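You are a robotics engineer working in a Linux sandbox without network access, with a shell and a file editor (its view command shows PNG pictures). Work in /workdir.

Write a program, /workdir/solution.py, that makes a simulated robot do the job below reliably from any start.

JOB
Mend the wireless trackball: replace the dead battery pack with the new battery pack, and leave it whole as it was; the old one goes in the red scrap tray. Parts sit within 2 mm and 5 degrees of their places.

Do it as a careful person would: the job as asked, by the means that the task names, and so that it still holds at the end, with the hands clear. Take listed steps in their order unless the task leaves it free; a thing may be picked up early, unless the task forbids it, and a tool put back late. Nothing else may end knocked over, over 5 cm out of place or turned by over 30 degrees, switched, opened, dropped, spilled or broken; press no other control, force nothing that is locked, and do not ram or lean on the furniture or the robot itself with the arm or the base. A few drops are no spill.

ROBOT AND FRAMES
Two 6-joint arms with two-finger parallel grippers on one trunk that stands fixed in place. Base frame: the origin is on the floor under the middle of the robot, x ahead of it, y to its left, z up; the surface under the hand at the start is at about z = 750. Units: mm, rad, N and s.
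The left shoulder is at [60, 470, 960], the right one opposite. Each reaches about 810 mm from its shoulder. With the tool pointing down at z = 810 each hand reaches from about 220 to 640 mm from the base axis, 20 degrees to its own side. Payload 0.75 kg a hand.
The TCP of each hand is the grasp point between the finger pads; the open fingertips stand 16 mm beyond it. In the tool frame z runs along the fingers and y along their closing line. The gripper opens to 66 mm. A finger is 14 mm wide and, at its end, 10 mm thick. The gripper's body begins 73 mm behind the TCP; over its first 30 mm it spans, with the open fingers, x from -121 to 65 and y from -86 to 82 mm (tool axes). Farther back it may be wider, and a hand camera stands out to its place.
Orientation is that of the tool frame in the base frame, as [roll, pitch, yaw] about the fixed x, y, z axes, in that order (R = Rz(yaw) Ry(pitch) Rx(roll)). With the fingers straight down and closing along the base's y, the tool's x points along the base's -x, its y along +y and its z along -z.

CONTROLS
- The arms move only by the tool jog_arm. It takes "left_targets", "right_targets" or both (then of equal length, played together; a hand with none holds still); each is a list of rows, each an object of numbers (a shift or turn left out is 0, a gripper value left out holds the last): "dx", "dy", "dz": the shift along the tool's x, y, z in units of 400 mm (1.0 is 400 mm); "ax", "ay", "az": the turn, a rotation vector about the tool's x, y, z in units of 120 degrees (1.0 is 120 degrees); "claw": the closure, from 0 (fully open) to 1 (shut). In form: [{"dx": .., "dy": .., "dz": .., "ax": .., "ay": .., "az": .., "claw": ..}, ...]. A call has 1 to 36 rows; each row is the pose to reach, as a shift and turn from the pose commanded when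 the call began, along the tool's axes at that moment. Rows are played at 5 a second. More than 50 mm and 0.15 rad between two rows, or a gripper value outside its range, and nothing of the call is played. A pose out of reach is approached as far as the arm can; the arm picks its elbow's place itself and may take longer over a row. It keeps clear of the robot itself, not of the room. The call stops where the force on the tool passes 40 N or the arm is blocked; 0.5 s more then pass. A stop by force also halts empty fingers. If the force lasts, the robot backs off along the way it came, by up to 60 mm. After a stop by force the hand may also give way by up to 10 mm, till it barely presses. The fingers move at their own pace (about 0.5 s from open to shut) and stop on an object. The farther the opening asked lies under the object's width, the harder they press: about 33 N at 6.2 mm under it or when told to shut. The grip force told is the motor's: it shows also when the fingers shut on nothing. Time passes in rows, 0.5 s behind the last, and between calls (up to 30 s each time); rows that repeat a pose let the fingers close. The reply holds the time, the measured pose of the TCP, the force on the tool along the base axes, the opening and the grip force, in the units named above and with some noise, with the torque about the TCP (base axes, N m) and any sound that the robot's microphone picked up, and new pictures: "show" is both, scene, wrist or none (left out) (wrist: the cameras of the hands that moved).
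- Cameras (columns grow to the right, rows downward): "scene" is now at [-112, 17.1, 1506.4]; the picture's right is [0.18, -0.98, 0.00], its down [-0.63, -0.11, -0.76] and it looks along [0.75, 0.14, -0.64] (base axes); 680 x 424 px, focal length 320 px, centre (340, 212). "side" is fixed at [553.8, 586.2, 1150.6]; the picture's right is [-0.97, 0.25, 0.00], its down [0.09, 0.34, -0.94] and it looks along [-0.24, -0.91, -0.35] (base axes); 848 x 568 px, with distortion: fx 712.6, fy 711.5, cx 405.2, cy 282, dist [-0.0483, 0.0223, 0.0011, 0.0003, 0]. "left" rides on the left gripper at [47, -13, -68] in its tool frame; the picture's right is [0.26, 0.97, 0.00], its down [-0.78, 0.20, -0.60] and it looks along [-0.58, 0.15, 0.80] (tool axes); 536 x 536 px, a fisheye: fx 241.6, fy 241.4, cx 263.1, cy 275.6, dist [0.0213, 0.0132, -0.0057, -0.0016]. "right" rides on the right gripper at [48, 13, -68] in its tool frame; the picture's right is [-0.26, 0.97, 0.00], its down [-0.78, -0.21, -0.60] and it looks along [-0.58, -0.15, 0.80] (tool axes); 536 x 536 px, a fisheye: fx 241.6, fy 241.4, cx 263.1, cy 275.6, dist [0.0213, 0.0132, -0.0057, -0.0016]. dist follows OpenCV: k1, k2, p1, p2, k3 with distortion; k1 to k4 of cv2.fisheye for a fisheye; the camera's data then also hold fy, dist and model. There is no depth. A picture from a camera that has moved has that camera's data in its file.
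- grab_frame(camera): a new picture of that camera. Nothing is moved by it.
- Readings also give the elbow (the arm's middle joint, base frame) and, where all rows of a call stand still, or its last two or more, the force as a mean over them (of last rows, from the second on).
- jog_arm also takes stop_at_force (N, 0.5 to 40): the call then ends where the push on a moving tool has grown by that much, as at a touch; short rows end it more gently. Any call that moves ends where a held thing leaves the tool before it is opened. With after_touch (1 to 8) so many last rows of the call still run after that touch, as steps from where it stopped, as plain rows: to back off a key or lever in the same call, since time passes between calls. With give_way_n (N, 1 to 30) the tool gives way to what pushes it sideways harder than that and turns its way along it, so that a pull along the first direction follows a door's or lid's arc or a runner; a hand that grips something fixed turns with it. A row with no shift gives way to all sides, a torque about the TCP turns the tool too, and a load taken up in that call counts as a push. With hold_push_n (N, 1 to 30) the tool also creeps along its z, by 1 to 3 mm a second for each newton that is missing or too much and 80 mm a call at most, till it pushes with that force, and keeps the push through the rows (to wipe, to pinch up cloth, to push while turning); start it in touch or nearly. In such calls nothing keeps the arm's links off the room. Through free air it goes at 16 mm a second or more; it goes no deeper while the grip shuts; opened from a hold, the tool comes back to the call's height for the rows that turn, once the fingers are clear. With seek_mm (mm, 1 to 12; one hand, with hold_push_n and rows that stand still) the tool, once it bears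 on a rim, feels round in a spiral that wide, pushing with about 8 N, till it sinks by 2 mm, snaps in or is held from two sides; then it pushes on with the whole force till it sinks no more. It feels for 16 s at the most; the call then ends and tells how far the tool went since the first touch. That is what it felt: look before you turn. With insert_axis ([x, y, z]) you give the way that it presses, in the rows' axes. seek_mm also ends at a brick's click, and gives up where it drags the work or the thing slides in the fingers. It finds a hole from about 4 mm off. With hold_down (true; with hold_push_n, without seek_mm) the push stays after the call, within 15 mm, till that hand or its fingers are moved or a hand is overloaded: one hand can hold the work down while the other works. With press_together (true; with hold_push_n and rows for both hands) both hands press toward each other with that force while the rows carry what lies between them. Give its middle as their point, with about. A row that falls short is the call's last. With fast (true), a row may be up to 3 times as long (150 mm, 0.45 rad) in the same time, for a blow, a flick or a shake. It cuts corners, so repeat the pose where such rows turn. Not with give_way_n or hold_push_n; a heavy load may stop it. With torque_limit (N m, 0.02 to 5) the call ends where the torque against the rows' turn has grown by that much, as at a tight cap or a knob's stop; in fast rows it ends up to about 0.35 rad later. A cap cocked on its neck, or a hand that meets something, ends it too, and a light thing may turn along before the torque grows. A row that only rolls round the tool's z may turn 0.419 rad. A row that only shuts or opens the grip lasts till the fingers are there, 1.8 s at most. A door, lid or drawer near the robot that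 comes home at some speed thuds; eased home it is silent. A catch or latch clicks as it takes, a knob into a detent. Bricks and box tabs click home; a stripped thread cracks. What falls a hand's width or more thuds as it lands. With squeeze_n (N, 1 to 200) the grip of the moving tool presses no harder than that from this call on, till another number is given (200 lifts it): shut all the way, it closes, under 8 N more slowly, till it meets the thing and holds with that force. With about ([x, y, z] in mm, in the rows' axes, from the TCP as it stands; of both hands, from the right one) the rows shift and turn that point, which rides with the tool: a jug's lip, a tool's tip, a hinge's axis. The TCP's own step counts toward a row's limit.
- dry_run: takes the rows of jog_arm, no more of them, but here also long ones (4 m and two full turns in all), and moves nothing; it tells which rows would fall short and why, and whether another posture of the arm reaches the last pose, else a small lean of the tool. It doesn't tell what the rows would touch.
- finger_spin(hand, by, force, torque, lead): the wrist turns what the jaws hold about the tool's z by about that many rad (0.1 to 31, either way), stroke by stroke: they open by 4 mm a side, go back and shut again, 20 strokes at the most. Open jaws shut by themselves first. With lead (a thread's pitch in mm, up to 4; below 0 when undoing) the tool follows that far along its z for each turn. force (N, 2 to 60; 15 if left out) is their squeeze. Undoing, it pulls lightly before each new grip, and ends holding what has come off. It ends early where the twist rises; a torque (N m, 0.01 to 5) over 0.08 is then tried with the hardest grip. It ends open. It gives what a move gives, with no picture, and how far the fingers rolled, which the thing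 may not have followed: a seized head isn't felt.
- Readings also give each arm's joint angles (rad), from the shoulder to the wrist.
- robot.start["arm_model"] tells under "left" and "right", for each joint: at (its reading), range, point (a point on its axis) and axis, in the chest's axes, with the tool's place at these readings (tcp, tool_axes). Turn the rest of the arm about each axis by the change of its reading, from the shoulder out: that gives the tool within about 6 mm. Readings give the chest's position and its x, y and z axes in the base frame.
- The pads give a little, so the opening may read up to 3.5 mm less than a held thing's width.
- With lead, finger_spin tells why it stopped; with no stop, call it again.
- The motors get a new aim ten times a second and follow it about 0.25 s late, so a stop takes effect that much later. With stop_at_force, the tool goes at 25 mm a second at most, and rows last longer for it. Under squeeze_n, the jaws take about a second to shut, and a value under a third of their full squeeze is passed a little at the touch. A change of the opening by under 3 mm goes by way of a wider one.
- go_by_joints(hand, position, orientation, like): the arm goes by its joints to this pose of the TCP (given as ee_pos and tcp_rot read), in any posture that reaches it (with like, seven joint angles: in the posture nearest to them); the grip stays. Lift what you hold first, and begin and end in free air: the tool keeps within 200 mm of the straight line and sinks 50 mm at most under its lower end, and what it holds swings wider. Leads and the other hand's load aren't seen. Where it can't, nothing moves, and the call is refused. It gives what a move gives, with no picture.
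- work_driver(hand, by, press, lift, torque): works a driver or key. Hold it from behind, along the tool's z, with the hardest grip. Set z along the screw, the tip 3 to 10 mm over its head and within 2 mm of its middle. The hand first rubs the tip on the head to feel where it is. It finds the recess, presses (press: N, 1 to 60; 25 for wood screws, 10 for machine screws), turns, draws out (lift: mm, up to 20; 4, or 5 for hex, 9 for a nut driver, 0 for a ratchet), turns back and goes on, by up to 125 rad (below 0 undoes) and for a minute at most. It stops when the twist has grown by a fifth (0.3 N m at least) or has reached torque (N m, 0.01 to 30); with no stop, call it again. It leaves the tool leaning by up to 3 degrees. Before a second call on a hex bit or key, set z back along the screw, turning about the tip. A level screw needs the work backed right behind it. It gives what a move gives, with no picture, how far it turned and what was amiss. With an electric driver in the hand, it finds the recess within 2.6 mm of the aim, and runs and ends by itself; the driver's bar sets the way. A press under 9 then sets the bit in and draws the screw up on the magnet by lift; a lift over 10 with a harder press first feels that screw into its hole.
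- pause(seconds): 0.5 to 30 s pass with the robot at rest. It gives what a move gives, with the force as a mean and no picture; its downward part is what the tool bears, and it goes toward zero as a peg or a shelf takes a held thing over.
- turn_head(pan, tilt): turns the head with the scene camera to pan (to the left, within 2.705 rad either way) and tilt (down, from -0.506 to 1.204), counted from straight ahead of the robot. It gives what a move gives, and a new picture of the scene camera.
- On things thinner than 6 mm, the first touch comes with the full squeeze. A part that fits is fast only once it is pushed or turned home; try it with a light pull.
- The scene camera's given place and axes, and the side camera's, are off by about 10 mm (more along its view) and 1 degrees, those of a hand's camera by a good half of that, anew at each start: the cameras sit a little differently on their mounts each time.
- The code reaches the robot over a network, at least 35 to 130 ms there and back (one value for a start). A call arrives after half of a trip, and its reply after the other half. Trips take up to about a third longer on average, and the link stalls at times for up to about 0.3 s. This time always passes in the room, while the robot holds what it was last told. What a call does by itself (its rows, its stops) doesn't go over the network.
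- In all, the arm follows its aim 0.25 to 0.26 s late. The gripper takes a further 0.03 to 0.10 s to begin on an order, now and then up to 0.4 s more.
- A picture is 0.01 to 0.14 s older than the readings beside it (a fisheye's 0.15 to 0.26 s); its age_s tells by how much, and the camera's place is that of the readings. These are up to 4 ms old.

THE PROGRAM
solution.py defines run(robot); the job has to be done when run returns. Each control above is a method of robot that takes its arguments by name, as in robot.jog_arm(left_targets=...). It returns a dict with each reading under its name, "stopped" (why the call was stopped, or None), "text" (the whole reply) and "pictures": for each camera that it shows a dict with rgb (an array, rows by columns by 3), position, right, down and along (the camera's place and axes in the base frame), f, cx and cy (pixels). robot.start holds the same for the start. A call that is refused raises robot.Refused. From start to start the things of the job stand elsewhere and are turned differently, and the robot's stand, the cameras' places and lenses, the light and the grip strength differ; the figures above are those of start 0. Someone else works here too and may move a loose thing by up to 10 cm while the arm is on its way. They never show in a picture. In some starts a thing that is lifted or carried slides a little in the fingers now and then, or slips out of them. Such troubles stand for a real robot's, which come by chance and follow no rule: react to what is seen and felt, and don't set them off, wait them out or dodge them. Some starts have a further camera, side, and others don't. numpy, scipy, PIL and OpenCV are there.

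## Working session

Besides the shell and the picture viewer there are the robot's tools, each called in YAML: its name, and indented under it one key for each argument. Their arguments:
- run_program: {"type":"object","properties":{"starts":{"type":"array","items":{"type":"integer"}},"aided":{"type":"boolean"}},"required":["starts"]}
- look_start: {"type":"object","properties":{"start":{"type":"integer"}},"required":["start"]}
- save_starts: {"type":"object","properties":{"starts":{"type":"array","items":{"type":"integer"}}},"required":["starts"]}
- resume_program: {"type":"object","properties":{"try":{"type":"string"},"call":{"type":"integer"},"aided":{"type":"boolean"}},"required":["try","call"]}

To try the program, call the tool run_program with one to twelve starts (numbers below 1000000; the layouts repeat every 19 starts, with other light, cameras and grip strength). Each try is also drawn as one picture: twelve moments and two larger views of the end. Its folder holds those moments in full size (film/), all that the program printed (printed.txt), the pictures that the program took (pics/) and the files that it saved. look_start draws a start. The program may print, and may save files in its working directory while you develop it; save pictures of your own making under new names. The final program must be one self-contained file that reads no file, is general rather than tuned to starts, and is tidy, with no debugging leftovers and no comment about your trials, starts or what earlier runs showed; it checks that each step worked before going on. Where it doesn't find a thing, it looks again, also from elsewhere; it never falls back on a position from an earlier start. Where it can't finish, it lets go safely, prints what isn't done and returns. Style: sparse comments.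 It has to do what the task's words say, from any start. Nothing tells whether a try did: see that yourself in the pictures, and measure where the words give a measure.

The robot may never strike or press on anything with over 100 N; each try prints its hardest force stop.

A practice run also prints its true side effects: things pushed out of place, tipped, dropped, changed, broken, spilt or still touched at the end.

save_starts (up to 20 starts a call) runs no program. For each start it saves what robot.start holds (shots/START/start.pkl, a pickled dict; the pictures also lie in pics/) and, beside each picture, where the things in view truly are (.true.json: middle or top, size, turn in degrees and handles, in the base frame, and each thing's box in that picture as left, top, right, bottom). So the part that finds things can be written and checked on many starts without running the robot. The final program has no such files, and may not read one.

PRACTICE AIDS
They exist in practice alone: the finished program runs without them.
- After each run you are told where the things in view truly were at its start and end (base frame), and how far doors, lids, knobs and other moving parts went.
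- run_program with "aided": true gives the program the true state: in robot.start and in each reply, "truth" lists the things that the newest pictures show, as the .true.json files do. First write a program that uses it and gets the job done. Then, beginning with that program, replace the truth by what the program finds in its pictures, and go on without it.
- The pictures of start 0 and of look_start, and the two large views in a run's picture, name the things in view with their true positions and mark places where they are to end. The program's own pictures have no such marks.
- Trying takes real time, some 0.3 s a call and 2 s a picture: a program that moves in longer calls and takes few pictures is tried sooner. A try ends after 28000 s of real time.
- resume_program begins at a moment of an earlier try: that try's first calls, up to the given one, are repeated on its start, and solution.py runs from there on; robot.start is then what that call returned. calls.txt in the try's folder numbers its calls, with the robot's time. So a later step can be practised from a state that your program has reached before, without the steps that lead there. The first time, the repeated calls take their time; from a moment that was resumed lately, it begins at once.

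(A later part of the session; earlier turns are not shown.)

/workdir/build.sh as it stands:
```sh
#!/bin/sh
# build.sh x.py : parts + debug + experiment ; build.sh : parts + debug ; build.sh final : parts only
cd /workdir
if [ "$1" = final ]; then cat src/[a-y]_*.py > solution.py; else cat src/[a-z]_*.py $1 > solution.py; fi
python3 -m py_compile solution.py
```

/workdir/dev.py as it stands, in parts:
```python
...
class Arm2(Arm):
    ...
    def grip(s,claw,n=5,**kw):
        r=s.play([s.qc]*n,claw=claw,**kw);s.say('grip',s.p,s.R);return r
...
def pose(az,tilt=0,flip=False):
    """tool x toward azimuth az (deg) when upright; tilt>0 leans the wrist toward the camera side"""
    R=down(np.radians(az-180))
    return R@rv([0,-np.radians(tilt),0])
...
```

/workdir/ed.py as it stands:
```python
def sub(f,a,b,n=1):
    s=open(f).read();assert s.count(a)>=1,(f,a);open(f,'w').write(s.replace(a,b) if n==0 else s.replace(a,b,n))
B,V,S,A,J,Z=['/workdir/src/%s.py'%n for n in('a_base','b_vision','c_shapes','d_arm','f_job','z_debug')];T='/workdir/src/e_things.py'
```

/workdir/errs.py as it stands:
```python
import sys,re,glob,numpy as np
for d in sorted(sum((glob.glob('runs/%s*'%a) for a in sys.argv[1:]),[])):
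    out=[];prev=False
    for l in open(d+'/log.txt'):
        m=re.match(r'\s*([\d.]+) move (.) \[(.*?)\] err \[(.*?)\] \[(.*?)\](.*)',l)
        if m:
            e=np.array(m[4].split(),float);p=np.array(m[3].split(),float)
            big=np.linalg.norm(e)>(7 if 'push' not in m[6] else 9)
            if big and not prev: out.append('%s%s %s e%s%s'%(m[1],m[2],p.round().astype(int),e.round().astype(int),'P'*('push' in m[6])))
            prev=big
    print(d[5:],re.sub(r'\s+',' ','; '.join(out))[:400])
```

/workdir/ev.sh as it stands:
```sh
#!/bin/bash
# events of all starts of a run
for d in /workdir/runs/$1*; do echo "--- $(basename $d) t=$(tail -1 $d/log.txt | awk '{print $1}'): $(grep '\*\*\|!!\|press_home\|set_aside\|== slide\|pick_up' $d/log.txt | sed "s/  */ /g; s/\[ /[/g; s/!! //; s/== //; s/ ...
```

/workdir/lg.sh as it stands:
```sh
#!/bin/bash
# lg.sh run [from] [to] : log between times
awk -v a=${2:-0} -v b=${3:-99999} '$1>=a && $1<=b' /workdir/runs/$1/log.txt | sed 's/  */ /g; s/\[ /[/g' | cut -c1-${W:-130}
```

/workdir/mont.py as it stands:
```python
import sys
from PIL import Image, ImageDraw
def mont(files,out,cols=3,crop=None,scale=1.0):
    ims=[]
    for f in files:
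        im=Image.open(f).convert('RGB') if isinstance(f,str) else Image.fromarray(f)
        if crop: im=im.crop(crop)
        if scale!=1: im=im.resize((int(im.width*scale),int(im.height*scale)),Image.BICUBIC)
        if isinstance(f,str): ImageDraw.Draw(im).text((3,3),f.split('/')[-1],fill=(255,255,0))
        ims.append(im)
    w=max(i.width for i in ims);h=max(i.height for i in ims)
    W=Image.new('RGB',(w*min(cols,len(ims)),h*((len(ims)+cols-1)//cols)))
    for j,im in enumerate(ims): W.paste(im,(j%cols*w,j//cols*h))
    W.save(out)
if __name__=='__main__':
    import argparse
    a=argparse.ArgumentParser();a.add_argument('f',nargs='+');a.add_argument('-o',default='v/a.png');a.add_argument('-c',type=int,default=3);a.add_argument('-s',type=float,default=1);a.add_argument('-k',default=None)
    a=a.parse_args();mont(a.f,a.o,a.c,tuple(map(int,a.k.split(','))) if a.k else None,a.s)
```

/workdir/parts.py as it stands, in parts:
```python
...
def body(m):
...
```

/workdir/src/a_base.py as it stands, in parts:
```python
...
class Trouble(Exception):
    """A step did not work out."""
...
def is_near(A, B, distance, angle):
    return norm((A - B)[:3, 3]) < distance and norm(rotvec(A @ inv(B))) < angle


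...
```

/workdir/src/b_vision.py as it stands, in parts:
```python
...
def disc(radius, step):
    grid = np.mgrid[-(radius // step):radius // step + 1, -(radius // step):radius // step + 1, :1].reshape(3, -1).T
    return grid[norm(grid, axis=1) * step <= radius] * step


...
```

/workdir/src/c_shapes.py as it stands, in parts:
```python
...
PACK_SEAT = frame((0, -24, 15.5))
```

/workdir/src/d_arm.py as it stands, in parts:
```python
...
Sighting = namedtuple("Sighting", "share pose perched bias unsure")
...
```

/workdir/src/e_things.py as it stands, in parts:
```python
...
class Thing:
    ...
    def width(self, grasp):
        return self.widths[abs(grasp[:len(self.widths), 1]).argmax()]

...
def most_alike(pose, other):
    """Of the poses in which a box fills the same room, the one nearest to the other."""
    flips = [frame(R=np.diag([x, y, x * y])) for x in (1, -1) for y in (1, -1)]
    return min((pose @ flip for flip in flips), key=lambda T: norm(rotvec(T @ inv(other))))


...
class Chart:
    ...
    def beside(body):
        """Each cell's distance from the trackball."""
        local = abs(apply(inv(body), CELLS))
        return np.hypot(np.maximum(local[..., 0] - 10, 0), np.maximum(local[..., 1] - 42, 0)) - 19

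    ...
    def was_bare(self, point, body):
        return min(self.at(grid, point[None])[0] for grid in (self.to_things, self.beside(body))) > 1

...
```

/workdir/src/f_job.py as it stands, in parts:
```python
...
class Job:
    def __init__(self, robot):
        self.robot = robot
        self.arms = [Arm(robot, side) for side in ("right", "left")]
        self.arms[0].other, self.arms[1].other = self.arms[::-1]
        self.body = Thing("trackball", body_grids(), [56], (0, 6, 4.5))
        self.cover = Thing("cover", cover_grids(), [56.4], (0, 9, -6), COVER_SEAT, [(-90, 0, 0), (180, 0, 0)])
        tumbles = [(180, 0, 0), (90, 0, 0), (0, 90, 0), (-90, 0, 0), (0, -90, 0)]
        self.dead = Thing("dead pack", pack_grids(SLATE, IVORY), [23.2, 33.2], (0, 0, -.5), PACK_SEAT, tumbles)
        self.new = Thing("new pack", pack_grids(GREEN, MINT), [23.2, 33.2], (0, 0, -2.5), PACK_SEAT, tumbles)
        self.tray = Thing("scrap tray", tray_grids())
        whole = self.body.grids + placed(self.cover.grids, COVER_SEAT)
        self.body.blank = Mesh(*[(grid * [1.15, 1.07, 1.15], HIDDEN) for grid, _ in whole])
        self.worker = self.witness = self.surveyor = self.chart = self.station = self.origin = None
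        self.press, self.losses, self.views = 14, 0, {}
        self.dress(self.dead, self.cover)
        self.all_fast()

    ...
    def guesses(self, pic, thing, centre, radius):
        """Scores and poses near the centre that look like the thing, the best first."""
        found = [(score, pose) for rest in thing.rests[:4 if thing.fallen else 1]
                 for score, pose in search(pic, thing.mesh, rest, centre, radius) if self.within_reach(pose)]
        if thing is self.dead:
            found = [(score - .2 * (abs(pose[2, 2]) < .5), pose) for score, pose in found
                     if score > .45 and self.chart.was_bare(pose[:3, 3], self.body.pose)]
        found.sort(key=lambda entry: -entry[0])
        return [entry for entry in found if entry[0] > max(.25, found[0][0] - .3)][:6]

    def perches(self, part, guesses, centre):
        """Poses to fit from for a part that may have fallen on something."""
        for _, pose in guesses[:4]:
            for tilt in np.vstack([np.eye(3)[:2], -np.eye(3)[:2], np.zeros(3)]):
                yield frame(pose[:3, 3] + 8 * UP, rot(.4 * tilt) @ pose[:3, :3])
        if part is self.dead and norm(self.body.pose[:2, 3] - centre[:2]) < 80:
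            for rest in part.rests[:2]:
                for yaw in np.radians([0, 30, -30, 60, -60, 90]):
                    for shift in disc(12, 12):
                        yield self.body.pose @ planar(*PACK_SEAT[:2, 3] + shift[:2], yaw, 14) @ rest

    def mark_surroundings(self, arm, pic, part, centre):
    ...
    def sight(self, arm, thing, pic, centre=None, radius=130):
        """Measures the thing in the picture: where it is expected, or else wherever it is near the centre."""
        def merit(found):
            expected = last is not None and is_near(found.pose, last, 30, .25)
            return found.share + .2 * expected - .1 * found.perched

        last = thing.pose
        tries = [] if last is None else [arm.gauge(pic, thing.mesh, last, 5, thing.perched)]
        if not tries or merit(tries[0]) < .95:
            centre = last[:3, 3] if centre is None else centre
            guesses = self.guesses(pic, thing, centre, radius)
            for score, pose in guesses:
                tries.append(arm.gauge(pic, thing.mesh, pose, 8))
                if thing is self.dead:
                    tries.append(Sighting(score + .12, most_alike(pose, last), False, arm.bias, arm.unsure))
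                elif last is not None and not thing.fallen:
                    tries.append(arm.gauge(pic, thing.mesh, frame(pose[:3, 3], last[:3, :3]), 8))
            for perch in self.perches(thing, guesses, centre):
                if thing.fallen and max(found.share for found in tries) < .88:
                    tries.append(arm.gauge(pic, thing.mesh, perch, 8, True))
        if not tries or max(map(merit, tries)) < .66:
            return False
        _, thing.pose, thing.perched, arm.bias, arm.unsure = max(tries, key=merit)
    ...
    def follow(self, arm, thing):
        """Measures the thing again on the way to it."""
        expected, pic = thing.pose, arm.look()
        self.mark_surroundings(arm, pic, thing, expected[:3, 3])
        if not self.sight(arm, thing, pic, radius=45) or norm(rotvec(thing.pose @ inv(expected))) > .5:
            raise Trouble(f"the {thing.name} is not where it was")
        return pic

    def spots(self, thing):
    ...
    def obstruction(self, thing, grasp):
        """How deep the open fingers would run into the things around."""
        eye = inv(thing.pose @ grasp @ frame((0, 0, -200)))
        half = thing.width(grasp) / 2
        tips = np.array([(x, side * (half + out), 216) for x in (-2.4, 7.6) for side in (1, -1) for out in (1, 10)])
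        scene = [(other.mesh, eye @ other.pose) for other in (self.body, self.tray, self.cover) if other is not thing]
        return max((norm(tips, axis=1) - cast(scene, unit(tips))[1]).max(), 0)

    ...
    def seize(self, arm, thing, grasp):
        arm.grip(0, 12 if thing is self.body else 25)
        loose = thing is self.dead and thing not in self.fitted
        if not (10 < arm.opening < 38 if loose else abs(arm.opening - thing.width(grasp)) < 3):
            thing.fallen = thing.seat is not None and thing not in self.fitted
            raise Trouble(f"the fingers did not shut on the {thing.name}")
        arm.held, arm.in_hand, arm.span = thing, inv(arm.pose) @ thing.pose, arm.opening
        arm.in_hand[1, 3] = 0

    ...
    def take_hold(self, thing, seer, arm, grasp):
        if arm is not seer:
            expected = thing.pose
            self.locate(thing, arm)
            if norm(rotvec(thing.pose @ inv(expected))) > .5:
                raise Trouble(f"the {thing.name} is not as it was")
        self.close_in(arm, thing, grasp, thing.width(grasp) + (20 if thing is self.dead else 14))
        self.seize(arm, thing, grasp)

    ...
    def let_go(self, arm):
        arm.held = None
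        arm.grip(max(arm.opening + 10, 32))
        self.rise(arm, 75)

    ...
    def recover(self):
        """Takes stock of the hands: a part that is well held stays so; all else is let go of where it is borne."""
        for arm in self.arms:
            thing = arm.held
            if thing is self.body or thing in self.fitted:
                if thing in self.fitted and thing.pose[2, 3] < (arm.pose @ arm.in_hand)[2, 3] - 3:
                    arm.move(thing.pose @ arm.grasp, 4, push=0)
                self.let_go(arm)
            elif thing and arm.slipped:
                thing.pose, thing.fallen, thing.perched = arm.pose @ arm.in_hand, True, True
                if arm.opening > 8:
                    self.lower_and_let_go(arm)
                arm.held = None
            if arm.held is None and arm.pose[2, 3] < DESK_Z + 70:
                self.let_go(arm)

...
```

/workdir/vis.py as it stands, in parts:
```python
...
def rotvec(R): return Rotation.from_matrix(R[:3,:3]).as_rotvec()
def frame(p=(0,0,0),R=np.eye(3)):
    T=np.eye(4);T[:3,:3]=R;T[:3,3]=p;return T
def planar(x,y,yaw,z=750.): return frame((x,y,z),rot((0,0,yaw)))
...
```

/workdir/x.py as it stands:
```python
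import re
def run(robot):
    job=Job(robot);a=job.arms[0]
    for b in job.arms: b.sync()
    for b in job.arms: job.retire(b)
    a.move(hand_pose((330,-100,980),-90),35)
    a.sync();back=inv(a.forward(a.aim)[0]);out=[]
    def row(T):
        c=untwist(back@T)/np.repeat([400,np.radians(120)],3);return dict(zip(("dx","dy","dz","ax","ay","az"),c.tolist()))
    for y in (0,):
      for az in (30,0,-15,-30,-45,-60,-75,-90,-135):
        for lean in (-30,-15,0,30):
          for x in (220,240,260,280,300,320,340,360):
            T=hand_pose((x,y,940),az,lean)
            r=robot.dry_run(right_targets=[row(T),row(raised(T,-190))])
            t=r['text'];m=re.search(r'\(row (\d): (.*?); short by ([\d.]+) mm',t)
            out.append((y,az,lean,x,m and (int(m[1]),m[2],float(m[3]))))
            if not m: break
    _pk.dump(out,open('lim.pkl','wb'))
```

run_program:
  starts: [9,6]

```text
start 9: the program ran to its end; ended at 656 s after 306 calls; force stops 0; side effects: none; picture: runs/037_start9/film.png
truly, at the start (base frame, mm): wireless trackball middle [411.0, -33.0, 772.0], turned -100.0 degrees; new battery pack middle [349.0, 63.0, 757.0], turned -125.0 degrees; palm cover middle [381.0, -27.0, 775.0], turned -100.0 degrees; red scrap tray top [390.0, -135.0, 754.0], turned -90.0 degrees; instruction card middle [402.0, -293.0, 751.0], turned -95.0 degrees; scrap tray middle [390.0, -135.0, 760.0], turned -90.0 degrees; cross screwdriver middle [575.0, -265.0, 765.0], turned -76.0 degrees; lid middle [670.0, 45.0, 960.0], turned -90.0 degrees; mug middle [610.0, 145.0, 797.0], turned -150.0 degrees; sponge middle [568.0, 275.0, 766.0]; water bottle middle [670.0, 45.0, 856.0], turned -90.0 degrees; game case middle [650.0, -86.0, 785.0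], turned -101.0 degrees; game case middle [650.0, -83.0, 771.0], turned -84.0 degrees; game case middle [650.0, -80.0, 757.0], turned -95.0 degrees; print button middle [682.0, 254.0, 803.0], slid to -0.0 (shut 0.0, open 2.0)
truly, at the end (base frame, mm): wireless trackball middle [410.0, -12.0, 772.0], turned -5.0 degrees; new battery pack middle [349.0, 63.0, 757.0], turned -125.0 degrees; palm cover middle [498.0, -92.0, 764.0], turned -96.0 degrees; dead battery pack middle [400.0, -74.0, 767.0], turned 0.0 degrees; red scrap tray top [390.0, -135.0, 754.0], turned -90.0 degrees; instruction card middle [402.0, -293.0, 751.0], turned -95.0 degrees; scrap tray middle [390.0, -135.0, 760.0], turned -90.0 degrees; sponge middle [568.0, 275.0, 766.0]; red game controller right stick middle [621.0, 419.0, 801.0], turned to 0.0 degrees (shut -22.0, open 22.0); red game controller direction pad middle [619.0, 471.0, 794.0], slid to -0.0 (shut 0.0, open 2.0); cross screwdriver middle [575.0, -265.0, 765.0], turned -76.0 degrees; red game controller middle [607.0, 445.0, 771.0], turned -90.0 degrees; red game controller left stick middle [644.0, 497.0, 796.0], turned to 0.0 degrees (shut -22.0, open 22.0); marker pen middle [575.0, 610.0, 759.0], turned -102.0 degrees
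truly, parts that move: print button slides from 0 (shut) to 2 (open) mm: -0 at the start, -0 to -0 on the way, -0 at the end; red game controller right stick turns from -22 (shut) to 22 (open) degrees: 0 at the start, 0 to 0 on the way, 0 at the end; red game controller direction pad slides from 0 (shut) to 2 (open) mm: -0 at the start, -0 to -0 on the way, -0 at the end; red game controller button 2 slides from 0 (shut) to 2 (open) mm: -0 at the start, -0 to -0 on the way, -0 at the end; red game controller left stick turns from -22 (shut) to 22 (open) degrees: 0 at the start, 0 to 0 on the way, 0 at the end; red game controller button 1 slides from 0 (shut) to 2 (open) mm: -0 at the start, -0 to -0 on the way, -0 at the end; top pedestal drawer slides from 0 (shut) to 455 (open) mm: 0 at the start, 0 to 0 on the way, 0 at the end; desk lamp switch slides from 0 (shut) to 2 (open) mm: -0 at the start, -0 to -0 on the way, -0 at the end
While step2: test drop
While step2: the dead pack is not where it was
While step2: the dead pack is not where it was
While step2: the right hand cannot reach [ 550. -223.  815.]
While step2: no hand reaches the dead pack
While step2: no hand reaches the dead pack
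While step2: no hand reaches the dead pack
While step2: the dead pack is not to be seen
While step2: no hand reaches the dead pack
While step2: the dead pack is not where it was
While step2: the dead pack is not to be seen
time
left 1

start 6: the program ran to its end; ended at 463 s after 272 calls; force stops 0; side effects: none; picture: runs/037_start6/film.png
truly, at the start (base frame, mm): wireless trackball middle [395.0, 40.0, 772.0], turned -93.0 degrees; new battery pack middle [322.0, 136.0, 757.0], turned -139.0 degrees; palm cover middle [364.0, 41.0, 775.0], turned -93.0 degrees; red scrap tray top [332.0, -86.0, 754.0], turned -21.0 degrees; scrap tray middle [332.0, -86.0, 760.0], turned -21.0 degrees; instruction card middle [359.0, -254.0, 751.0], turned -91.0 degrees; lid middle [620.0, 45.0, 960.0], turned -90.0 degrees; cross screwdriver middle [525.0, -265.0, 765.0], turned -76.0 degrees; sponge middle [518.0, 275.0, 766.0]; game case middle [600.0, -86.0, 785.0], turned -101.0 degrees; mug middle [560.0, 145.0, 797.0], turned -150.0 degrees; game case middle [600.0, -83.0, 771.0], turned -84.0 degrees; game case middle [600.0, -80.0, 757.0], turned -95.0 degrees; water bottle middle [620.0, 45.0, 856.0], turned -90.0 degrees; print button middle [632.0, 254.0, 803.0], slid to -0.0 (shut 0.0, open 2.0); red game controller right stick middle [571.0, 419.0, 801.0], turned to 0.0 degrees (shut -22.0, open 22.0)
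truly, at the end (base frame, mm): wireless trackball middle [397.0, 57.0, 772.0], turned 179.0 degrees; new battery pack middle [322.0, 136.0, 757.0], turned -139.0 degrees; palm cover middle [382.0, 208.0, 764.0], turned -180.0 degrees; dead battery pack middle [340.0, -101.0, 761.0], turned -86.0 degrees; red scrap tray top [332.0, -87.0, 754.0], turned -21.0 degrees; instruction card middle [359.0, -254.0, 751.0], turned -91.0 degrees; red game controller right stick middle [571.0, 419.0, 801.0], turned to 0.0 degrees (shut -22.0, open 22.0); sponge middle [518.0, 275.0, 766.0]; cross screwdriver middle [525.0, -265.0, 765.0], turned -76.0 degrees; red game controller middle [557.0, 445.0, 771.0], turned -90.0 degrees; red game controller left stick middle [594.0, 497.0, 796.0], turned to 0.0 degrees (shut -22.0, open 22.0); scrap tray middle [332.0, -87.0, 760.0], turned -21.0 degrees; marker pen middle [525.0, 610.0, 759.0], turned -102.0 degrees; mug middle [560.0, 145.0, 797.0], turned -150.0 degrees
truly, parts that move: print button slides from 0 (shut) to 2 (open) mm: -0 at the start, -0 to -0 on the way, -0 at the end; red game controller right stick turns from -22 (shut) to 22 (open) degrees: 0 at the start, 0 to 0 on the way, 0 at the end; red game controller direction pad slides from 0 (shut) to 2 (open) mm: -0 at the start, -0 to -0 on the way, -0 at the end; label printer lid turns from 0 (shut) to 105 (open) degrees: -0 at the start, -0 to -0 on the way, -0 at the end; red game controller left stick turns from -22 (shut) to 22 (open) degrees: 0 at the start, 0 to 0 on the way, 0 at the end; red game controller button 2 slides from 0 (shut) to 2 (open) mm: -0 at the start, -0 to -0 on the way, -0 at the end; screen cleaner spray bottle trigger turns from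 0 (shut) to 20 (open) degrees: -0 at the start, -0 to -0 on the way, -0 at the end; red game controller right shoulder button slides from 0 (shut) to 2 (open) mm: -0 at the start, -0 to -0 on the way, -0 at the end
While step2: test drop
While step2: the fingers did not shut on the dead pack
While step2: the dead pack is not where it was
While step2: the dead pack is not where it was
While step2: the dead pack is not where it was
While step2: the dead pack is not where it was
While step2: the dead pack is not where it was
left 0
```

```bash
cd /workdir; for s in 9 6; do t=$(grep "DROP dead" runs/037_start$s/log.txt | awk '{print int($1)}'); W=130 ./lg.sh 037_start$s $t 2000 | grep "DROP\|sight . dead\|TROUB\|grip . (0" | sed 's/ b \[.*//; s/dead pack//; s/ q \[\([^,]*\),/ q [\1/; s/TROUBLE the//' | head -22; done
```

```text
 200.8 !! DROP  [408.7 -50.4 816. ] [2. -1. -2.]
 207.8 ** TROUBLE test drop
 221.8 sight r  [400.4 -73.8 757. ] [0. 0. -36.] q [0.03 0.68, 0.68] #44 3.8s
 227.1 sight r  NONE q [0.26 0.66, 0.61] #48 3.8s
 227.1 **   is not where it was
 242.4 sight r  [399.8 -74.5 757. ] [0. 0. -48.] q [0.18 0.73, 0.7] #55 3.5s
 249.8 sight r  NONE q [0.18 0.72, 0.7] #59 3.0s
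 249.8 **   is not where it was
 265.2 sight r  NONE q [0.21 0.54, 0.53] #66 3.1s
 279.4 sight l  NONE q [0.14 0.59, 0.54] #71 2.6s
 284.3 sight l  NONE q [0.17] #73 1.6s
 296.9 sight r  [545.4 -190.1 757.1] [-0. 0. 0.] q [0.31 0.58, 0.51] #77 1.6s
 304.2 sight r  [556.6 -220.5 757. ] [0. 0. 18.] q [0.03 0.47, 0.42] #80 1.3s
 304.2 **  right hand cannot reach [550. -223. 815.]
 326.3 sight r  [670.2 -148.1 757.1] [0. 0. 85.] q [0.3 0.39, 0.37] #86 1.6s
 326.3 ** TROUBLE no hand reaches the 
 340.3 sight r  [679.8 -146.5 757.1] [0. 0. 72.] q [0.03 0.41, 0.39] #90 1.7s
 340.3 ** TROUBLE no hand reaches the 
 354.1 sight r  [663.8 -146.5 757.1] [0. 0. -12.] q [0.24 0.31, 0.3] #94 1.7s
 354.1 ** TROUBLE no hand reaches the 
 371.0 sight r  NONE q [0.02 0.29, 0.15] #98 2.2s
 374.9 sight r  NONE q [0.0 0.58, 0.58] #99 1.6s
 195.7 !! DROP  [399.7 86.1 800.5] [0. 0. 177.]
 201.1 ** TROUBLE test drop
 221.8 sight l  NONE q [0.13 0.48, 0.48] #44 3.1s
 226.6 sight l  [375.9 149.2 757.1] [0. 0. 90.] q [0.0 0.75, 0.73] #46 2.3s
 231.5 sight l  [380.7 150.8 757.1] [0. 0. 108.] q [0.42 0.61, 0.48] #49 1.9s
 235.4 sight l  [382.3 147.6 757.1] [0. 0. 113.] q [0.43 0.7, 0.5] #51 2.0s
 239.3 sight l  [383.9 139.6 757.1] [0. 0. 102.] q [0.2 0.77, 0.47] #53 1.9s
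 242.8 sight l  [382.3 155.6 757.1] [0. 0. 78.] q [0.14 0.42, 0.31] #55 1.7s
 246.7 sight l  [383.9 155.6 757.1] [-0. 0. 54.] q [0.31 0.33, 0.32] #57 2.3s
 254.2 grip l (0, 25) 39.8 [383.6 154.7 771.3]
 254.2 **  fingers did not shut on the 
 278.7 sight l  [374.3 155.6 757.1] [-0. 0. -6.] q [0.26 0.47, 0.47] #62 1.6s
 283.3 sight l  [385.5 149.2 757.1] [0. 0. -78.] q [0.24 0.75, 0.49] #65 1.8s
 283.3 **   is not where it was
 304.7 sight l  [385.5 154. 757.1] [0. 0. -156.] q [0.39 0.45, 0.43] #70 1.5s
 308.0 sight l  [380.7 163.6 757.1] [0. 0. -90.] q [0.08 0.49, 0.45] #73 1.9s
 308.0 **   is not where it was
 328.6 sight l  [372.7 154. 757.1] [0. 0. -168.] q [0.27 0.46, 0.38] #78 1.5s
 332.3 sight l  [380.7 162. 757.1] [0. 0. -95.] q [0.09 0.49, 0.4] #81 1.6s
 332.3 **   is not where it was
 352.6 sight l  [377.5 163.6 757.1] [0. 0. -85.] q [0.21 0.46, 0.42] #86 1.6s
 356.6 sight l  [372.7 157.2 757.1] [-0. 0. -6.] q [0.24 0.45, 0.33] #89 1.6s
```

```bash
cd /workdir && python3 mont.py runs/037_start9/fit0{44,48,55,59}.jpg runs/037_start6/fit0{46,49,51,53,55,57,62,65}.jpg -c 6 -s .7
```

```text
(no output)
```

View /workdir/v/a.png

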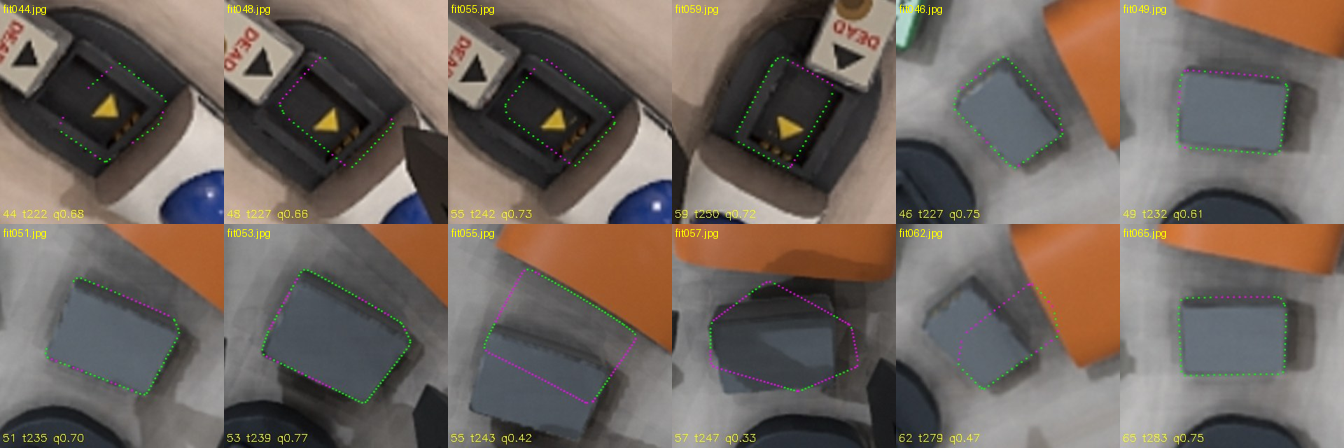

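```bash
cd /workdir && python3 - <<'E'
from ed import *
sub(J,'''            for rest in part.rests[:2]:
                for yaw in np.radians([0, 30, -30, 60, -60, 90]):
                    for shift in disc(12, 12):
                        yield self.body.pose @ planar(*PACK_SEAT[:2, 3] + shift[:2], yaw, 14) @ rest
''','''            for yaw in np.radians([0, 30, -30, 60, -60, 90]):
                for shift in disc(12, 12):
                    yield self.body.pose @ planar(*PACK_SEAT[:2, 3] + shift[:2], yaw, 21)
''')
sub(J,'''            expected = last is not None and is_near(found.pose, last, 30, .25)
''','''            if thing is self.dead:
                expected = norm((found.pose - self.fall)[:2, 3]) < 110
            else:
                expected = last is not None and is_near(found.pose, last, 30, .25)
''')
sub(J,'''            for score, pose in guesses:
''','''            for _, pose in guesses:
''')
sub(J,'Sighting(score + .12, most_alike(pose, last), False','Sighting(.55, pose, False')
sub(J,'''        if not self.sight(arm, thing, pic, radius=45) or norm(rotvec(thing.pose @ inv(expected))) > .5:
            raise Trouble(f"the {thing.name} is not where it was")
        return pic
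''','''        if not self.sight(arm, thing, pic, radius=45):
            raise Trouble(f"the {thing.name} is not where it was")
        self.confirm(thing, expected)
        return pic

    def confirm(self, thing, expected):
        """A thing must not have turned much since its grasp was chosen; the dead pack may be taken any way round."""
        if norm(rotvec(thing.pose @ inv(expected))) > .5:
            if thing is not self.dead:
                raise Trouble(f"the {thing.name} has turned")
            thing.pose = frame((*thing.pose[:2, 3], expected[2, 3]), expected[:3, :3])
''')
sub(J,'''            if norm(rotvec(thing.pose @ inv(expected))) > .5:
                raise Trouble(f"the {thing.name} is not as it was")
''','''            self.confirm(thing, expected)
''')
sub(J,'10 < arm.opening < 38','10 < arm.opening < 43')
sub(J,'thing.width(grasp) + (20 if thing is self.dead else 14))','52 if thing is self.dead else thing.width(grasp) + 14)')
sub(J,'half = thing.width(grasp) / 2','half = 18 if thing is self.dead else thing.width(grasp) / 2')
sub(J,'''        arm.held = None
        arm.grip(max(arm.opening + 10, 32))''','''        arm.held, self.fall = None, arm.pose
        arm.grip(max(arm.opening + 10, 32))''')
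sub(J,'''                thing.pose, thing.fallen, thing.perched = arm.pose @ arm.in_hand, True, True
''','''                thing.pose, thing.fallen, thing.perched = arm.pose @ arm.in_hand, True, True
                self.fall = thing.pose
''')
sub(J,'self.station = self.origin = None','self.station = self.origin = self.fall = None')
E
grep -n "self.fall\b" src/f_job.py
```

```text
21:        self.worker = self.witness = self.surveyor = self.chart = self.station = self.origin = self.fall = None
96:                expected = norm((found.pose - self.fall)[:2, 3]) < 110
381:        arm.held, self.fall = None, arm.pose
644:                self.fall = thing.pose
```

```bash
cd /workdir && python3 - <<'E'
from ed import *
sub(J,'''            if thing is self.dead:
                expected = norm((found.pose - self.fall)[:2, 3]) < 110
            else:
                expected = last is not None and is_near(found.pose, last, 30, .25)
''','''            expected = last is not None and is_near(found.pose, last, *((120, 4) if thing is self.dead else (30, .25)))
''')
sub(J,'arm.held, self.fall = None, arm.pose','arm.held = None')
sub(J,'''                self.fall = thing.pose
''','')
sub(J,' = self.fall = None',' = None')
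sub(T,'for grid in (self.to_things, self.beside(body))) > 1','for grid in (self.to_things, self.to_tall - 30, self.beside(body))) > 1')
E
sed -i "s/^SEED=0;WHO=.*/SEED=0;WHO=['dead pack']/" x_drop.py; ./build.sh x_drop.py; sed -n '/def sight/,/return True/p' src/f_job.py | head -32
```

```text
    def sight(self, arm, thing, pic, centre=None, radius=130):
        """Measures the thing in the picture: where it is expected, or else wherever it is near the centre."""
        def merit(found):
            expected = last is not None and is_near(found.pose, last, *((120, 4) if thing is self.dead else (30, .25)))
            return found.share + .2 * expected - .1 * found.perched

        last = thing.pose
        tries = [] if last is None else [arm.gauge(pic, thing.mesh, last, 5, thing.perched)]
        if not tries or merit(tries[0]) < .95:
            centre = last[:3, 3] if centre is None else centre
            guesses = self.guesses(pic, thing, centre, radius)
            for _, pose in guesses:
                tries.append(arm.gauge(pic, thing.mesh, pose, 8))
                if thing is self.dead:
                    tries.append(Sighting(.55, pose, False, arm.bias, arm.unsure))
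                elif last is not None and not thing.fallen:
                    tries.append(arm.gauge(pic, thing.mesh, frame(pose[:3, 3], last[:3, :3]), 8))
            for perch in self.perches(thing, guesses, centre):
                if thing.fallen and max(found.share for found in tries) < .88:
                    tries.append(arm.gauge(pic, thing.mesh, perch, 8, True))
        if not tries or max(map(merit, tries)) < .66:
            return False
        _, thing.pose, thing.perched, arm.bias, arm.unsure = max(tries, key=merit)
        pic.place = arm.pose @ inv(arm.mount)
        if thing.perched and thing.settled(thing.pose) is not None:
            thing.pose, thing.perched = thing.settled(thing.pose), False
        if thing is self.dead:
            thing.pose = most_alike(thing.pose, last)
        elif thing is self.body:
            self.views[arm] = thing.pose
        elif thing is self.new and thing.pose[2, 2] > .7 and not arrow_is_ahead(pic, thing.pose):
            thing.pose = thing.pose @ planar(0, 0, np.pi, 0)
```

```bash
cd /workdir && sed -i "s/^SEED=0;WHO=.*/SEED=0;WHO=['dead pack','new pack']/; s/^UPTO=.*/UPTO=4;LIMIT=1000/" x_drop.py; ./build.sh x_drop.py
```

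```text
(no output)
```

run_program:
  starts: [9,6,2,13]

```text
start 9: the program ran to its end; ended at 315 s after 202 calls; force stops 0; side effects: tb dead was dropped, not set down; picture: runs/038_start9/film.png
truly, at the start (base frame, mm): wireless trackball middle [411.0, -33.0, 772.0], turned -100.0 degrees; new battery pack middle [349.0, 63.0, 757.0], turned -125.0 degrees; palm cover middle [381.0, -27.0, 775.0], turned -100.0 degrees; red scrap tray top [390.0, -135.0, 754.0], turned -90.0 degrees; instruction card middle [402.0, -293.0, 751.0], turned -95.0 degrees; scrap tray middle [390.0, -135.0, 760.0], turned -90.0 degrees; cross screwdriver middle [575.0, -265.0, 765.0], turned -76.0 degrees; lid middle [670.0, 45.0, 960.0], turned -90.0 degrees; mug middle [610.0, 145.0, 797.0], turned -150.0 degrees; sponge middle [568.0, 275.0, 766.0]; water bottle middle [670.0, 45.0, 856.0], turned -90.0 degrees; game case middle [650.0, -86.0, 785.0], turned -101.0 degrees; game case middle [650.0, -83.0, 771.0], turned -84.0 degrees; game case middle [650.0, -80.0, 757.0], turned -95.0 degrees; print button middle [682.0, 254.0, 803.0], slid to -0.0 (shut 0.0, open 2.0)
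truly, at the end (base frame, mm): wireless trackball middle [416.0, 6.0, 772.0], turned -4.0 degrees; new battery pack middle [414.0, -18.0, 765.0], turned -4.0 degrees; palm cover middle [325.0, -27.0, 764.0], turned 86.0 degrees; dead battery pack middle [401.0, -145.0, 761.0], turned 105.0 degrees; red scrap tray top [392.0, -137.0, 754.0], turned -90.0 degrees; instruction card middle [402.0, -293.0, 751.0], turned -95.0 degrees; scrap tray middle [392.0, -137.0, 760.0], turned -90.0 degrees; sponge middle [568.0, 275.0, 766.0]; red game controller right stick middle [621.0, 419.0, 801.0], turned to 0.0 degrees (shut -22.0, open 22.0); cross screwdriver middle [575.0, -265.0, 765.0], turned -76.0 degrees; red game controller direction pad middle [619.0, 471.0, 794.0], slid to -0.0 (shut 0.0, open 2.0); red game controller middle [607.0, 445.0, 771.0], turned -90.0 degrees; red game controller left stick middle [644.0, 497.0, 796.0], turned to 0.0 degrees (shut -22.0, open 22.0); marker pen middle [575.0, 610.0, 759.0], turned -102.0 degrees
truly, parts that move: print button slides from 0 (shut) to 2 (open) mm: -0 at the start, -0 to -0 on the way, -0 at the end; red game controller right stick turns from -22 (shut) to 22 (open) degrees: 0 at the start, 0 to 0 on the way, 0 at the end; red game controller direction pad slides from 0 (shut) to 2 (open) mm: -0 at the start, -0 to -0 on the way, -0 at the end; red game controller button 2 slides from 0 (shut) to 2 (open) mm: -0 at the start, -0 to -0 on the way, -0 at the end; red game controller left stick turns from -22 (shut) to 22 (open) degrees: 0 at the start, 0 to 0 on the way, 0 at the end; red game controller button 1 slides from 0 (shut) to 2 (open) mm: -0 at the start, -0 to -0 on the way, -0 at the end;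 top pedestal drawer slides from 0 (shut) to 455 (open) mm: 0 at the start, 0 to 0 on the way, 0 at the end
While step2: test drop
While step3: test drop
left 0

start 6: the program ran to its end; ended at 884 s after 479 calls; force stops 0; side effects: none; picture: runs/038_start6/film.png
truly, at the start (base frame, mm): wireless trackball middle [395.0, 40.0, 772.0], turned -93.0 degrees; new battery pack middle [322.0, 136.0, 757.0], turned -139.0 degrees; palm cover middle [364.0, 41.0, 775.0], turned -93.0 degrees; red scrap tray top [332.0, -86.0, 754.0], turned -21.0 degrees; scrap tray middle [332.0, -86.0, 760.0], turned -21.0 degrees; instruction card middle [359.0, -254.0, 751.0], turned -91.0 degrees; lid middle [620.0, 45.0, 960.0], turned -90.0 degrees; cross screwdriver middle [525.0, -265.0, 765.0], turned -76.0 degrees; sponge middle [518.0, 275.0, 766.0]; game case middle [600.0, -86.0, 785.0], turned -101.0 degrees; mug middle [560.0, 145.0, 797.0], turned -150.0 degrees; game case middle [600.0, -83.0, 771.0], turned -84.0 degrees; game case middle [600.0, -80.0, 757.0], turned -95.0 degrees; water bottle middle [620.0, 45.0, 856.0], turned -90.0 degrees; print button middle [632.0, 254.0, 803.0], slid to -0.0 (shut 0.0, open 2.0); red game controller right stick middle [571.0, 419.0, 801.0], turned to 0.0 degrees (shut -22.0, open 22.0)
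truly, at the end (base frame, mm): wireless trackball middle [405.0, 45.0, 772.0], turned -178.0 degrees; new battery pack middle [404.0, 69.0, 765.0], turned -178.0 degrees; palm cover middle [388.0, 198.0, 764.0], turned -179.0 degrees; dead battery pack middle [343.0, -98.0, 766.0], turned 57.0 degrees; red scrap tray top [332.0, -86.0, 754.0], turned -21.0 degrees; instruction card middle [359.0, -254.0, 751.0], turned -91.0 degrees; red game controller right stick middle [571.0, 419.0, 801.0], turned to 0.0 degrees (shut -22.0, open 22.0); sponge middle [518.0, 275.0, 766.0]; red game controller middle [557.0, 445.0, 771.0], turned -90.0 degrees; cross screwdriver middle [525.0, -265.0, 765.0], turned -76.0 degrees; red game controller left stick middle [594.0, 497.0, 796.0], turned to 0.0 degrees (shut -22.0, open 22.0); scrap tray middle [332.0, -86.0, 760.0], turned -21.0 degrees; marker pen middle [525.0, 610.0, 759.0], turned -102.0 degrees
truly, parts that move: print button slides from 0 (shut) to 2 (open) mm: -0 at the start, -0 to -0 on the way, -0 at the end; red game controller right stick turns from -22 (shut) to 22 (open) degrees: 0 at the start, 0 to 0 on the way, 0 at the end; red game controller direction pad slides from 0 (shut) to 2 (open) mm: -0 at the start, -0 to -0 on the way, -0 at the end; label printer lid turns from 0 (shut) to 105 (open) degrees: -0 at the start, -0 to -0 on the way, -0 at the end; red game controller left stick turns from -22 (shut) to 22 (open) degrees: 0 at the start, 0 to 0 on the way, 0 at the end; red game controller button 2 slides from 0 (shut) to 2 (open) mm: -0 at the start, -0 to -0 on the way, -0 at the end; screen cleaner spray bottle trigger turns from 0 (shut) to 20 (open) degrees: -0 at the start, -0 to -0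 on the way, -0 at the end; red game controller right shoulder button slides from 0 (shut) to 2 (open) mm: -0 at the start, -0 to -0 on the way, -0 at the end
While step2: test drop
While step3: test drop
While step3: the new pack is not to be seen
While step3: the new pack has turned
While step3: the new pack has turned
While step3: the new pack has turned
left 0

start 2: the program ran to its end; ended at 344 s after 206 calls; force stops 0; side effects: none; picture: runs/038_start2/film.png
truly, at the start (base frame, mm): wireless trackball middle [401.0, 5.0, 772.0], turned -91.0 degrees; new battery pack middle [318.0, 109.0, 757.0], turned -27.0 degrees; palm cover middle [370.0, 6.0, 775.0], turned -91.0 degrees; red scrap tray top [390.0, -135.0, 754.0], turned -90.0 degrees; scrap tray middle [390.0, -135.0, 760.0], turned -90.0 degrees; instruction card middle [432.0, -303.0, 751.0], turned -91.0 degrees; lid middle [670.0, 45.0, 960.0], turned -90.0 degrees; cross screwdriver middle [575.0, -265.0, 765.0], turned -76.0 degrees; game case middle [650.0, -86.0, 785.0], turned -101.0 degrees; game case middle [650.0, -83.0, 771.0], turned -84.0 degrees; water bottle middle [670.0, 45.0, 856.0], turned -90.0 degrees; game case middle [650.0, -80.0, 757.0], turned -95.0 degrees; mug middle [610.0, 145.0, 797.0], turned -150.0 degrees
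truly, at the end (base frame, mm): wireless trackball middle [382.0, 4.0, 772.0], turned 3.0 degrees; new battery pack middle [383.0, -20.0, 765.0], turned 3.0 degrees; palm cover middle [508.0, -114.0, 764.0], turned -89.0 degrees; dead battery pack middle [386.0, -120.0, 761.0], turned 2.0 degrees; red scrap tray top [390.0, -135.0, 754.0], turned -90.0 degrees; instruction card middle [432.0, -303.0, 751.0], turned -91.0 degrees; scrap tray middle [390.0, -135.0, 760.0], turned -90.0 degrees; sponge middle [568.0, 275.0, 766.0]; red game controller right stick middle [621.0, 419.0, 801.0], turned to 0.0 degrees (shut -22.0, open 22.0); red game controller direction pad middle [620.0, 471.0, 794.0], slid to -0.0 (shut 0.0, open 2.0); cross screwdriver middle [575.0, -265.0, 765.0], turned -76.0 degrees; red game controller middle [607.0, 445.0, 771.0], turned -90.0 degrees; red game controller left stick middle [644.0, 497.0, 796.0], turned to 0.0 degrees (shut -22.0, open 22.0); marker pen middle [575.0, 610.0, 759.0], turned -102.0 degrees
truly, parts that move: red game controller right stick turns from -22 (shut) to 22 (open) degrees: 0 at the start, 0 to 0 on the way, 0 at the end; red game controller left stick turns from -22 (shut) to 22 (open) degrees: 0 at the start, 0 to 0 on the way, 0 at the end; red game controller direction pad slides from 0 (shut) to 2 (open) mm: -0 at the start, -0 to -0 on the way, -0 at the end; print button slides from 0 (shut) to 2 (open) mm: -0 at the start, -0 to -0 on the way, -0 at the end; red game controller button 2 slides from 0 (shut) to 2 (open) mm: -0 at the start, -0 to -0 on the way, -0 at the end; label printer lid turns from 0 (shut) to 105 (open) degrees: -0 at the start, -0 to -0 on the way, -0 at the end; red game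 controller button 3 slides from 0 (shut) to 2 (open) mm: -0 at the start, -0 to -0 on the way, -0 at the end; top pedestal drawer slides from 0 (shut) to 455 (open) mm: 0 at the start, 0 to 0 on the way, 0 at the end
While step2: test drop
While step3: test drop
left 0

start 13: the program ran to its end; ended at 471 s after 304 calls; force stops 0; side effects: none; picture: runs/038_start13/film.png
truly, at the start (base frame, mm): wireless trackball middle [406.0, -59.0, 772.0], turned -104.0 degrees; new battery pack middle [269.0, -28.0, 757.0], turned 163.0 degrees; palm cover middle [376.0, -52.0, 775.0], turned -104.0 degrees; red scrap tray top [340.0, -185.0, 754.0], turned -90.0 degrees; scrap tray middle [340.0, -185.0, 760.0], turned -90.0 degrees; instruction card middle [363.0, -328.0, 751.0], turned -95.0 degrees; cross screwdriver middle [525.0, -315.0, 765.0], turned -76.0 degrees; lid middle [620.0, -5.0, 960.0], turned -90.0 degrees; game case middle [600.0, -136.0, 785.0], turned -101.0 degrees; game case middle [600.0, -133.0, 771.0], turned -84.0 degrees; game case middle [600.0, -130.0, 757.0], turned -95.0 degrees; mug middle [560.0, 95.0, 797.0], turned -150.0 degrees; water bottle middle [620.0, -5.0, 856.0], turned -90.0 degrees; sponge middle [518.0, 225.0, 766.0]
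truly, at the end (base frame, mm): wireless trackball middle [385.0, -38.0, 772.0], turned -2.0 degrees; new battery pack middle [385.0, -62.0, 765.0], turned -2.0 degrees; palm cover middle [294.0, 48.0, 764.0], turned -1.0 degrees; dead battery pack middle [343.0, -187.0, 761.0], turned 25.0 degrees; red scrap tray top [340.0, -186.0, 754.0], turned -91.0 degrees; instruction card middle [363.0, -328.0, 751.0], turned -95.0 degrees; scrap tray middle [340.0, -186.0, 760.0], turned -91.0 degrees; cross screwdriver middle [525.0, -315.0, 765.0], turned -76.0 degrees; red game controller right stick middle [571.0, 369.0, 801.0], turned to 0.0 degrees (shut -22.0, open 22.0); red game controller direction pad middle [570.0, 421.0, 794.0], slid to -0.0 (shut 0.0, open 2.0); red game controller middle [557.0, 395.0, 771.0], turned -90.0 degrees; sponge middle [518.0, 225.0, 766.0]; marker pen middle [525.0, 560.0, 759.0], turned -102.0 degrees; red game controller left stick middle [594.0, 447.0, 796.0], turned to 0.0 degrees (shut -22.0, open 22.0)
truly, parts that move: red game controller right stick turns from -22 (shut) to 22 (open) degrees: 0 at the start, 0 to 0 on the way, 0 at the end; red game controller left stick turns from -22 (shut) to 22 (open) degrees: 0 at the start, 0 to 0 on the way, 0 at the end; red game controller direction pad slides from 0 (shut) to 2 (open) mm: -0 at the start, -0 to -0 on the way, -0 at the end; print button slides from 0 (shut) to 2 (open) mm: -0 at the start, -0 to -0 on the way, -0 at the end; red game controller button 2 slides from 0 (shut) to 2 (open) mm: -0 at the start, -0 to -0 on the way, -0 at the end; label printer lid turns from 0 (shut) to 105 (open) degrees: -0 at the start, -0 to -0 on the way, -0 at the end
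While step2: test drop
While step3: test drop
solution.py:1527: UserWarning: Gimbal lock detected. Setting third angle to zero since it is not possible to uniquely determine all angles.
  if after: after(r,*a,**k)
While step3: the new pack has turned
left 0
```

```bash
cd /workdir; W=52 ./ev.sh 038 | sed 's/pick_up/up/g; s/set_aside/aside/g; s/\*\* TROUBLE//g' | cut -c1-900; python3 errs.py 038; sed -i "s/^SEED=0;WHO=.*/SEED=1;WHO=['cover','cover2']/; s/^UPTO=.*/UPTO=6;LIMIT=1100/" x_drop.py; ./build.sh x_drop.py
```

```text
--- 038_start13 t=471.1:  0 plan {'dead pack': 1, 'new pack': 1}; 27 slide right right ; 105 pop ; 117 aside right; 174 pop ; 187 DROP dead pack [370.3 -93.8 816.4] [1. -1. 4.]; 194  test drop; 200 up dead pack; 258 up new pack; 285 DROP new pack [378.8 -57.9 823.4] [0. -0. 0.]; 291  test drop; 291 up new pack; 336 unsuited [-1. -0.1 0.4] [1. 29. -179.]; 336 aside right; 347  the new pack has turned; 352 up new pack; 400 shifted new pack [-3.7 -0.2 0. ] [0.2 0.9 0. ]; 400 unsuited [4.9 0.2 0.1] [-180. 61. -180.]; 400 aside right; 412 up new pack; 450 press_home new pack; 463 snap ;
--- 038_start2 t=343.5:  0 plan {'dead pack': 1, 'new pack': 0}; 32 slide left right ; 121 pop ; 133 aside right; 146 shifted cover [-0.2 -3.4 -2. ] [4.1 0.1 -0.1]; 203 pop ; 217 DROP dead pack [407. -131. 828.9] [0. 0. 3.]; 224  test drop; 231 up new pack; 258 DROP new pack [311.6 103.1 799.5] [0. 0. -28.]; 264  test drop; 264 up new pack; 310 press_home new pack; 334 snap ;
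--- 038_start6 t=884.4:  0 plan {'dead pack': 0, 'new pack': 1}; 31 slide left left ; 112 pop ; 125 aside left; 170 pop ; 193 DROP dead pack [404.8 92.2 811.7] [0. 0. 178.]; 198  test drop; 208 up dead pack; 270 up new pack; 297 DROP new pack [395.5 87. 822.2] [-0. 0. 179.]; 303  test drop; 303 up new pack; 502  the new pack is not to be seen; 502 up new pack; 533  the new pack has turned; 533 up new pack; 583  the new pack has turned; 589 up new pack; 639 unsuited [-0. -1.2 1. ] [0. 30. 90.]; 639 aside left; 652 up new pack; 699 unsuited [-0.5 2.5 -2.7] [-180. 59. -90.]; 699 aside left; 712  the new pack has turned; 712 up new pack; 761 unsuited [0.1 -0.6 2. ] [0. 30. 90.]; 761 aside left; 774 up new pack; 816 unsuited [-0.1 2.2 1.2] [-180. 61. -90.]; 816 aside left; 821 shifted new pack [0.3 3.4 -0.7] [0.9 0.5 -0. ]; 829 up new pack; 867 press_home new pack; 877 snap ;
--- 038_start9 t=314.5:  0 plan {'dead pack': 1, 'new pack': 0}; 27 slide right right ; 108 pop ; 120 aside right; 179 pop ; 193 DROP dead pack [402.5 -98.1 826.6] [-0. -0. -0.; 200  test drop; 207 up new pack; 231 DROP new pack [350.2 62.1 798.7] [-0. 0. -126.]; 238  test drop; 238 up new pack; 281 press_home new pack; 305 snap ;
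038_start13 
038_start2 
038_start6 583.8l [390 89 805] e[ 2 -4 8]; 619.0l [354 108 873] e[ 1 4 -7]
038_start9 
```

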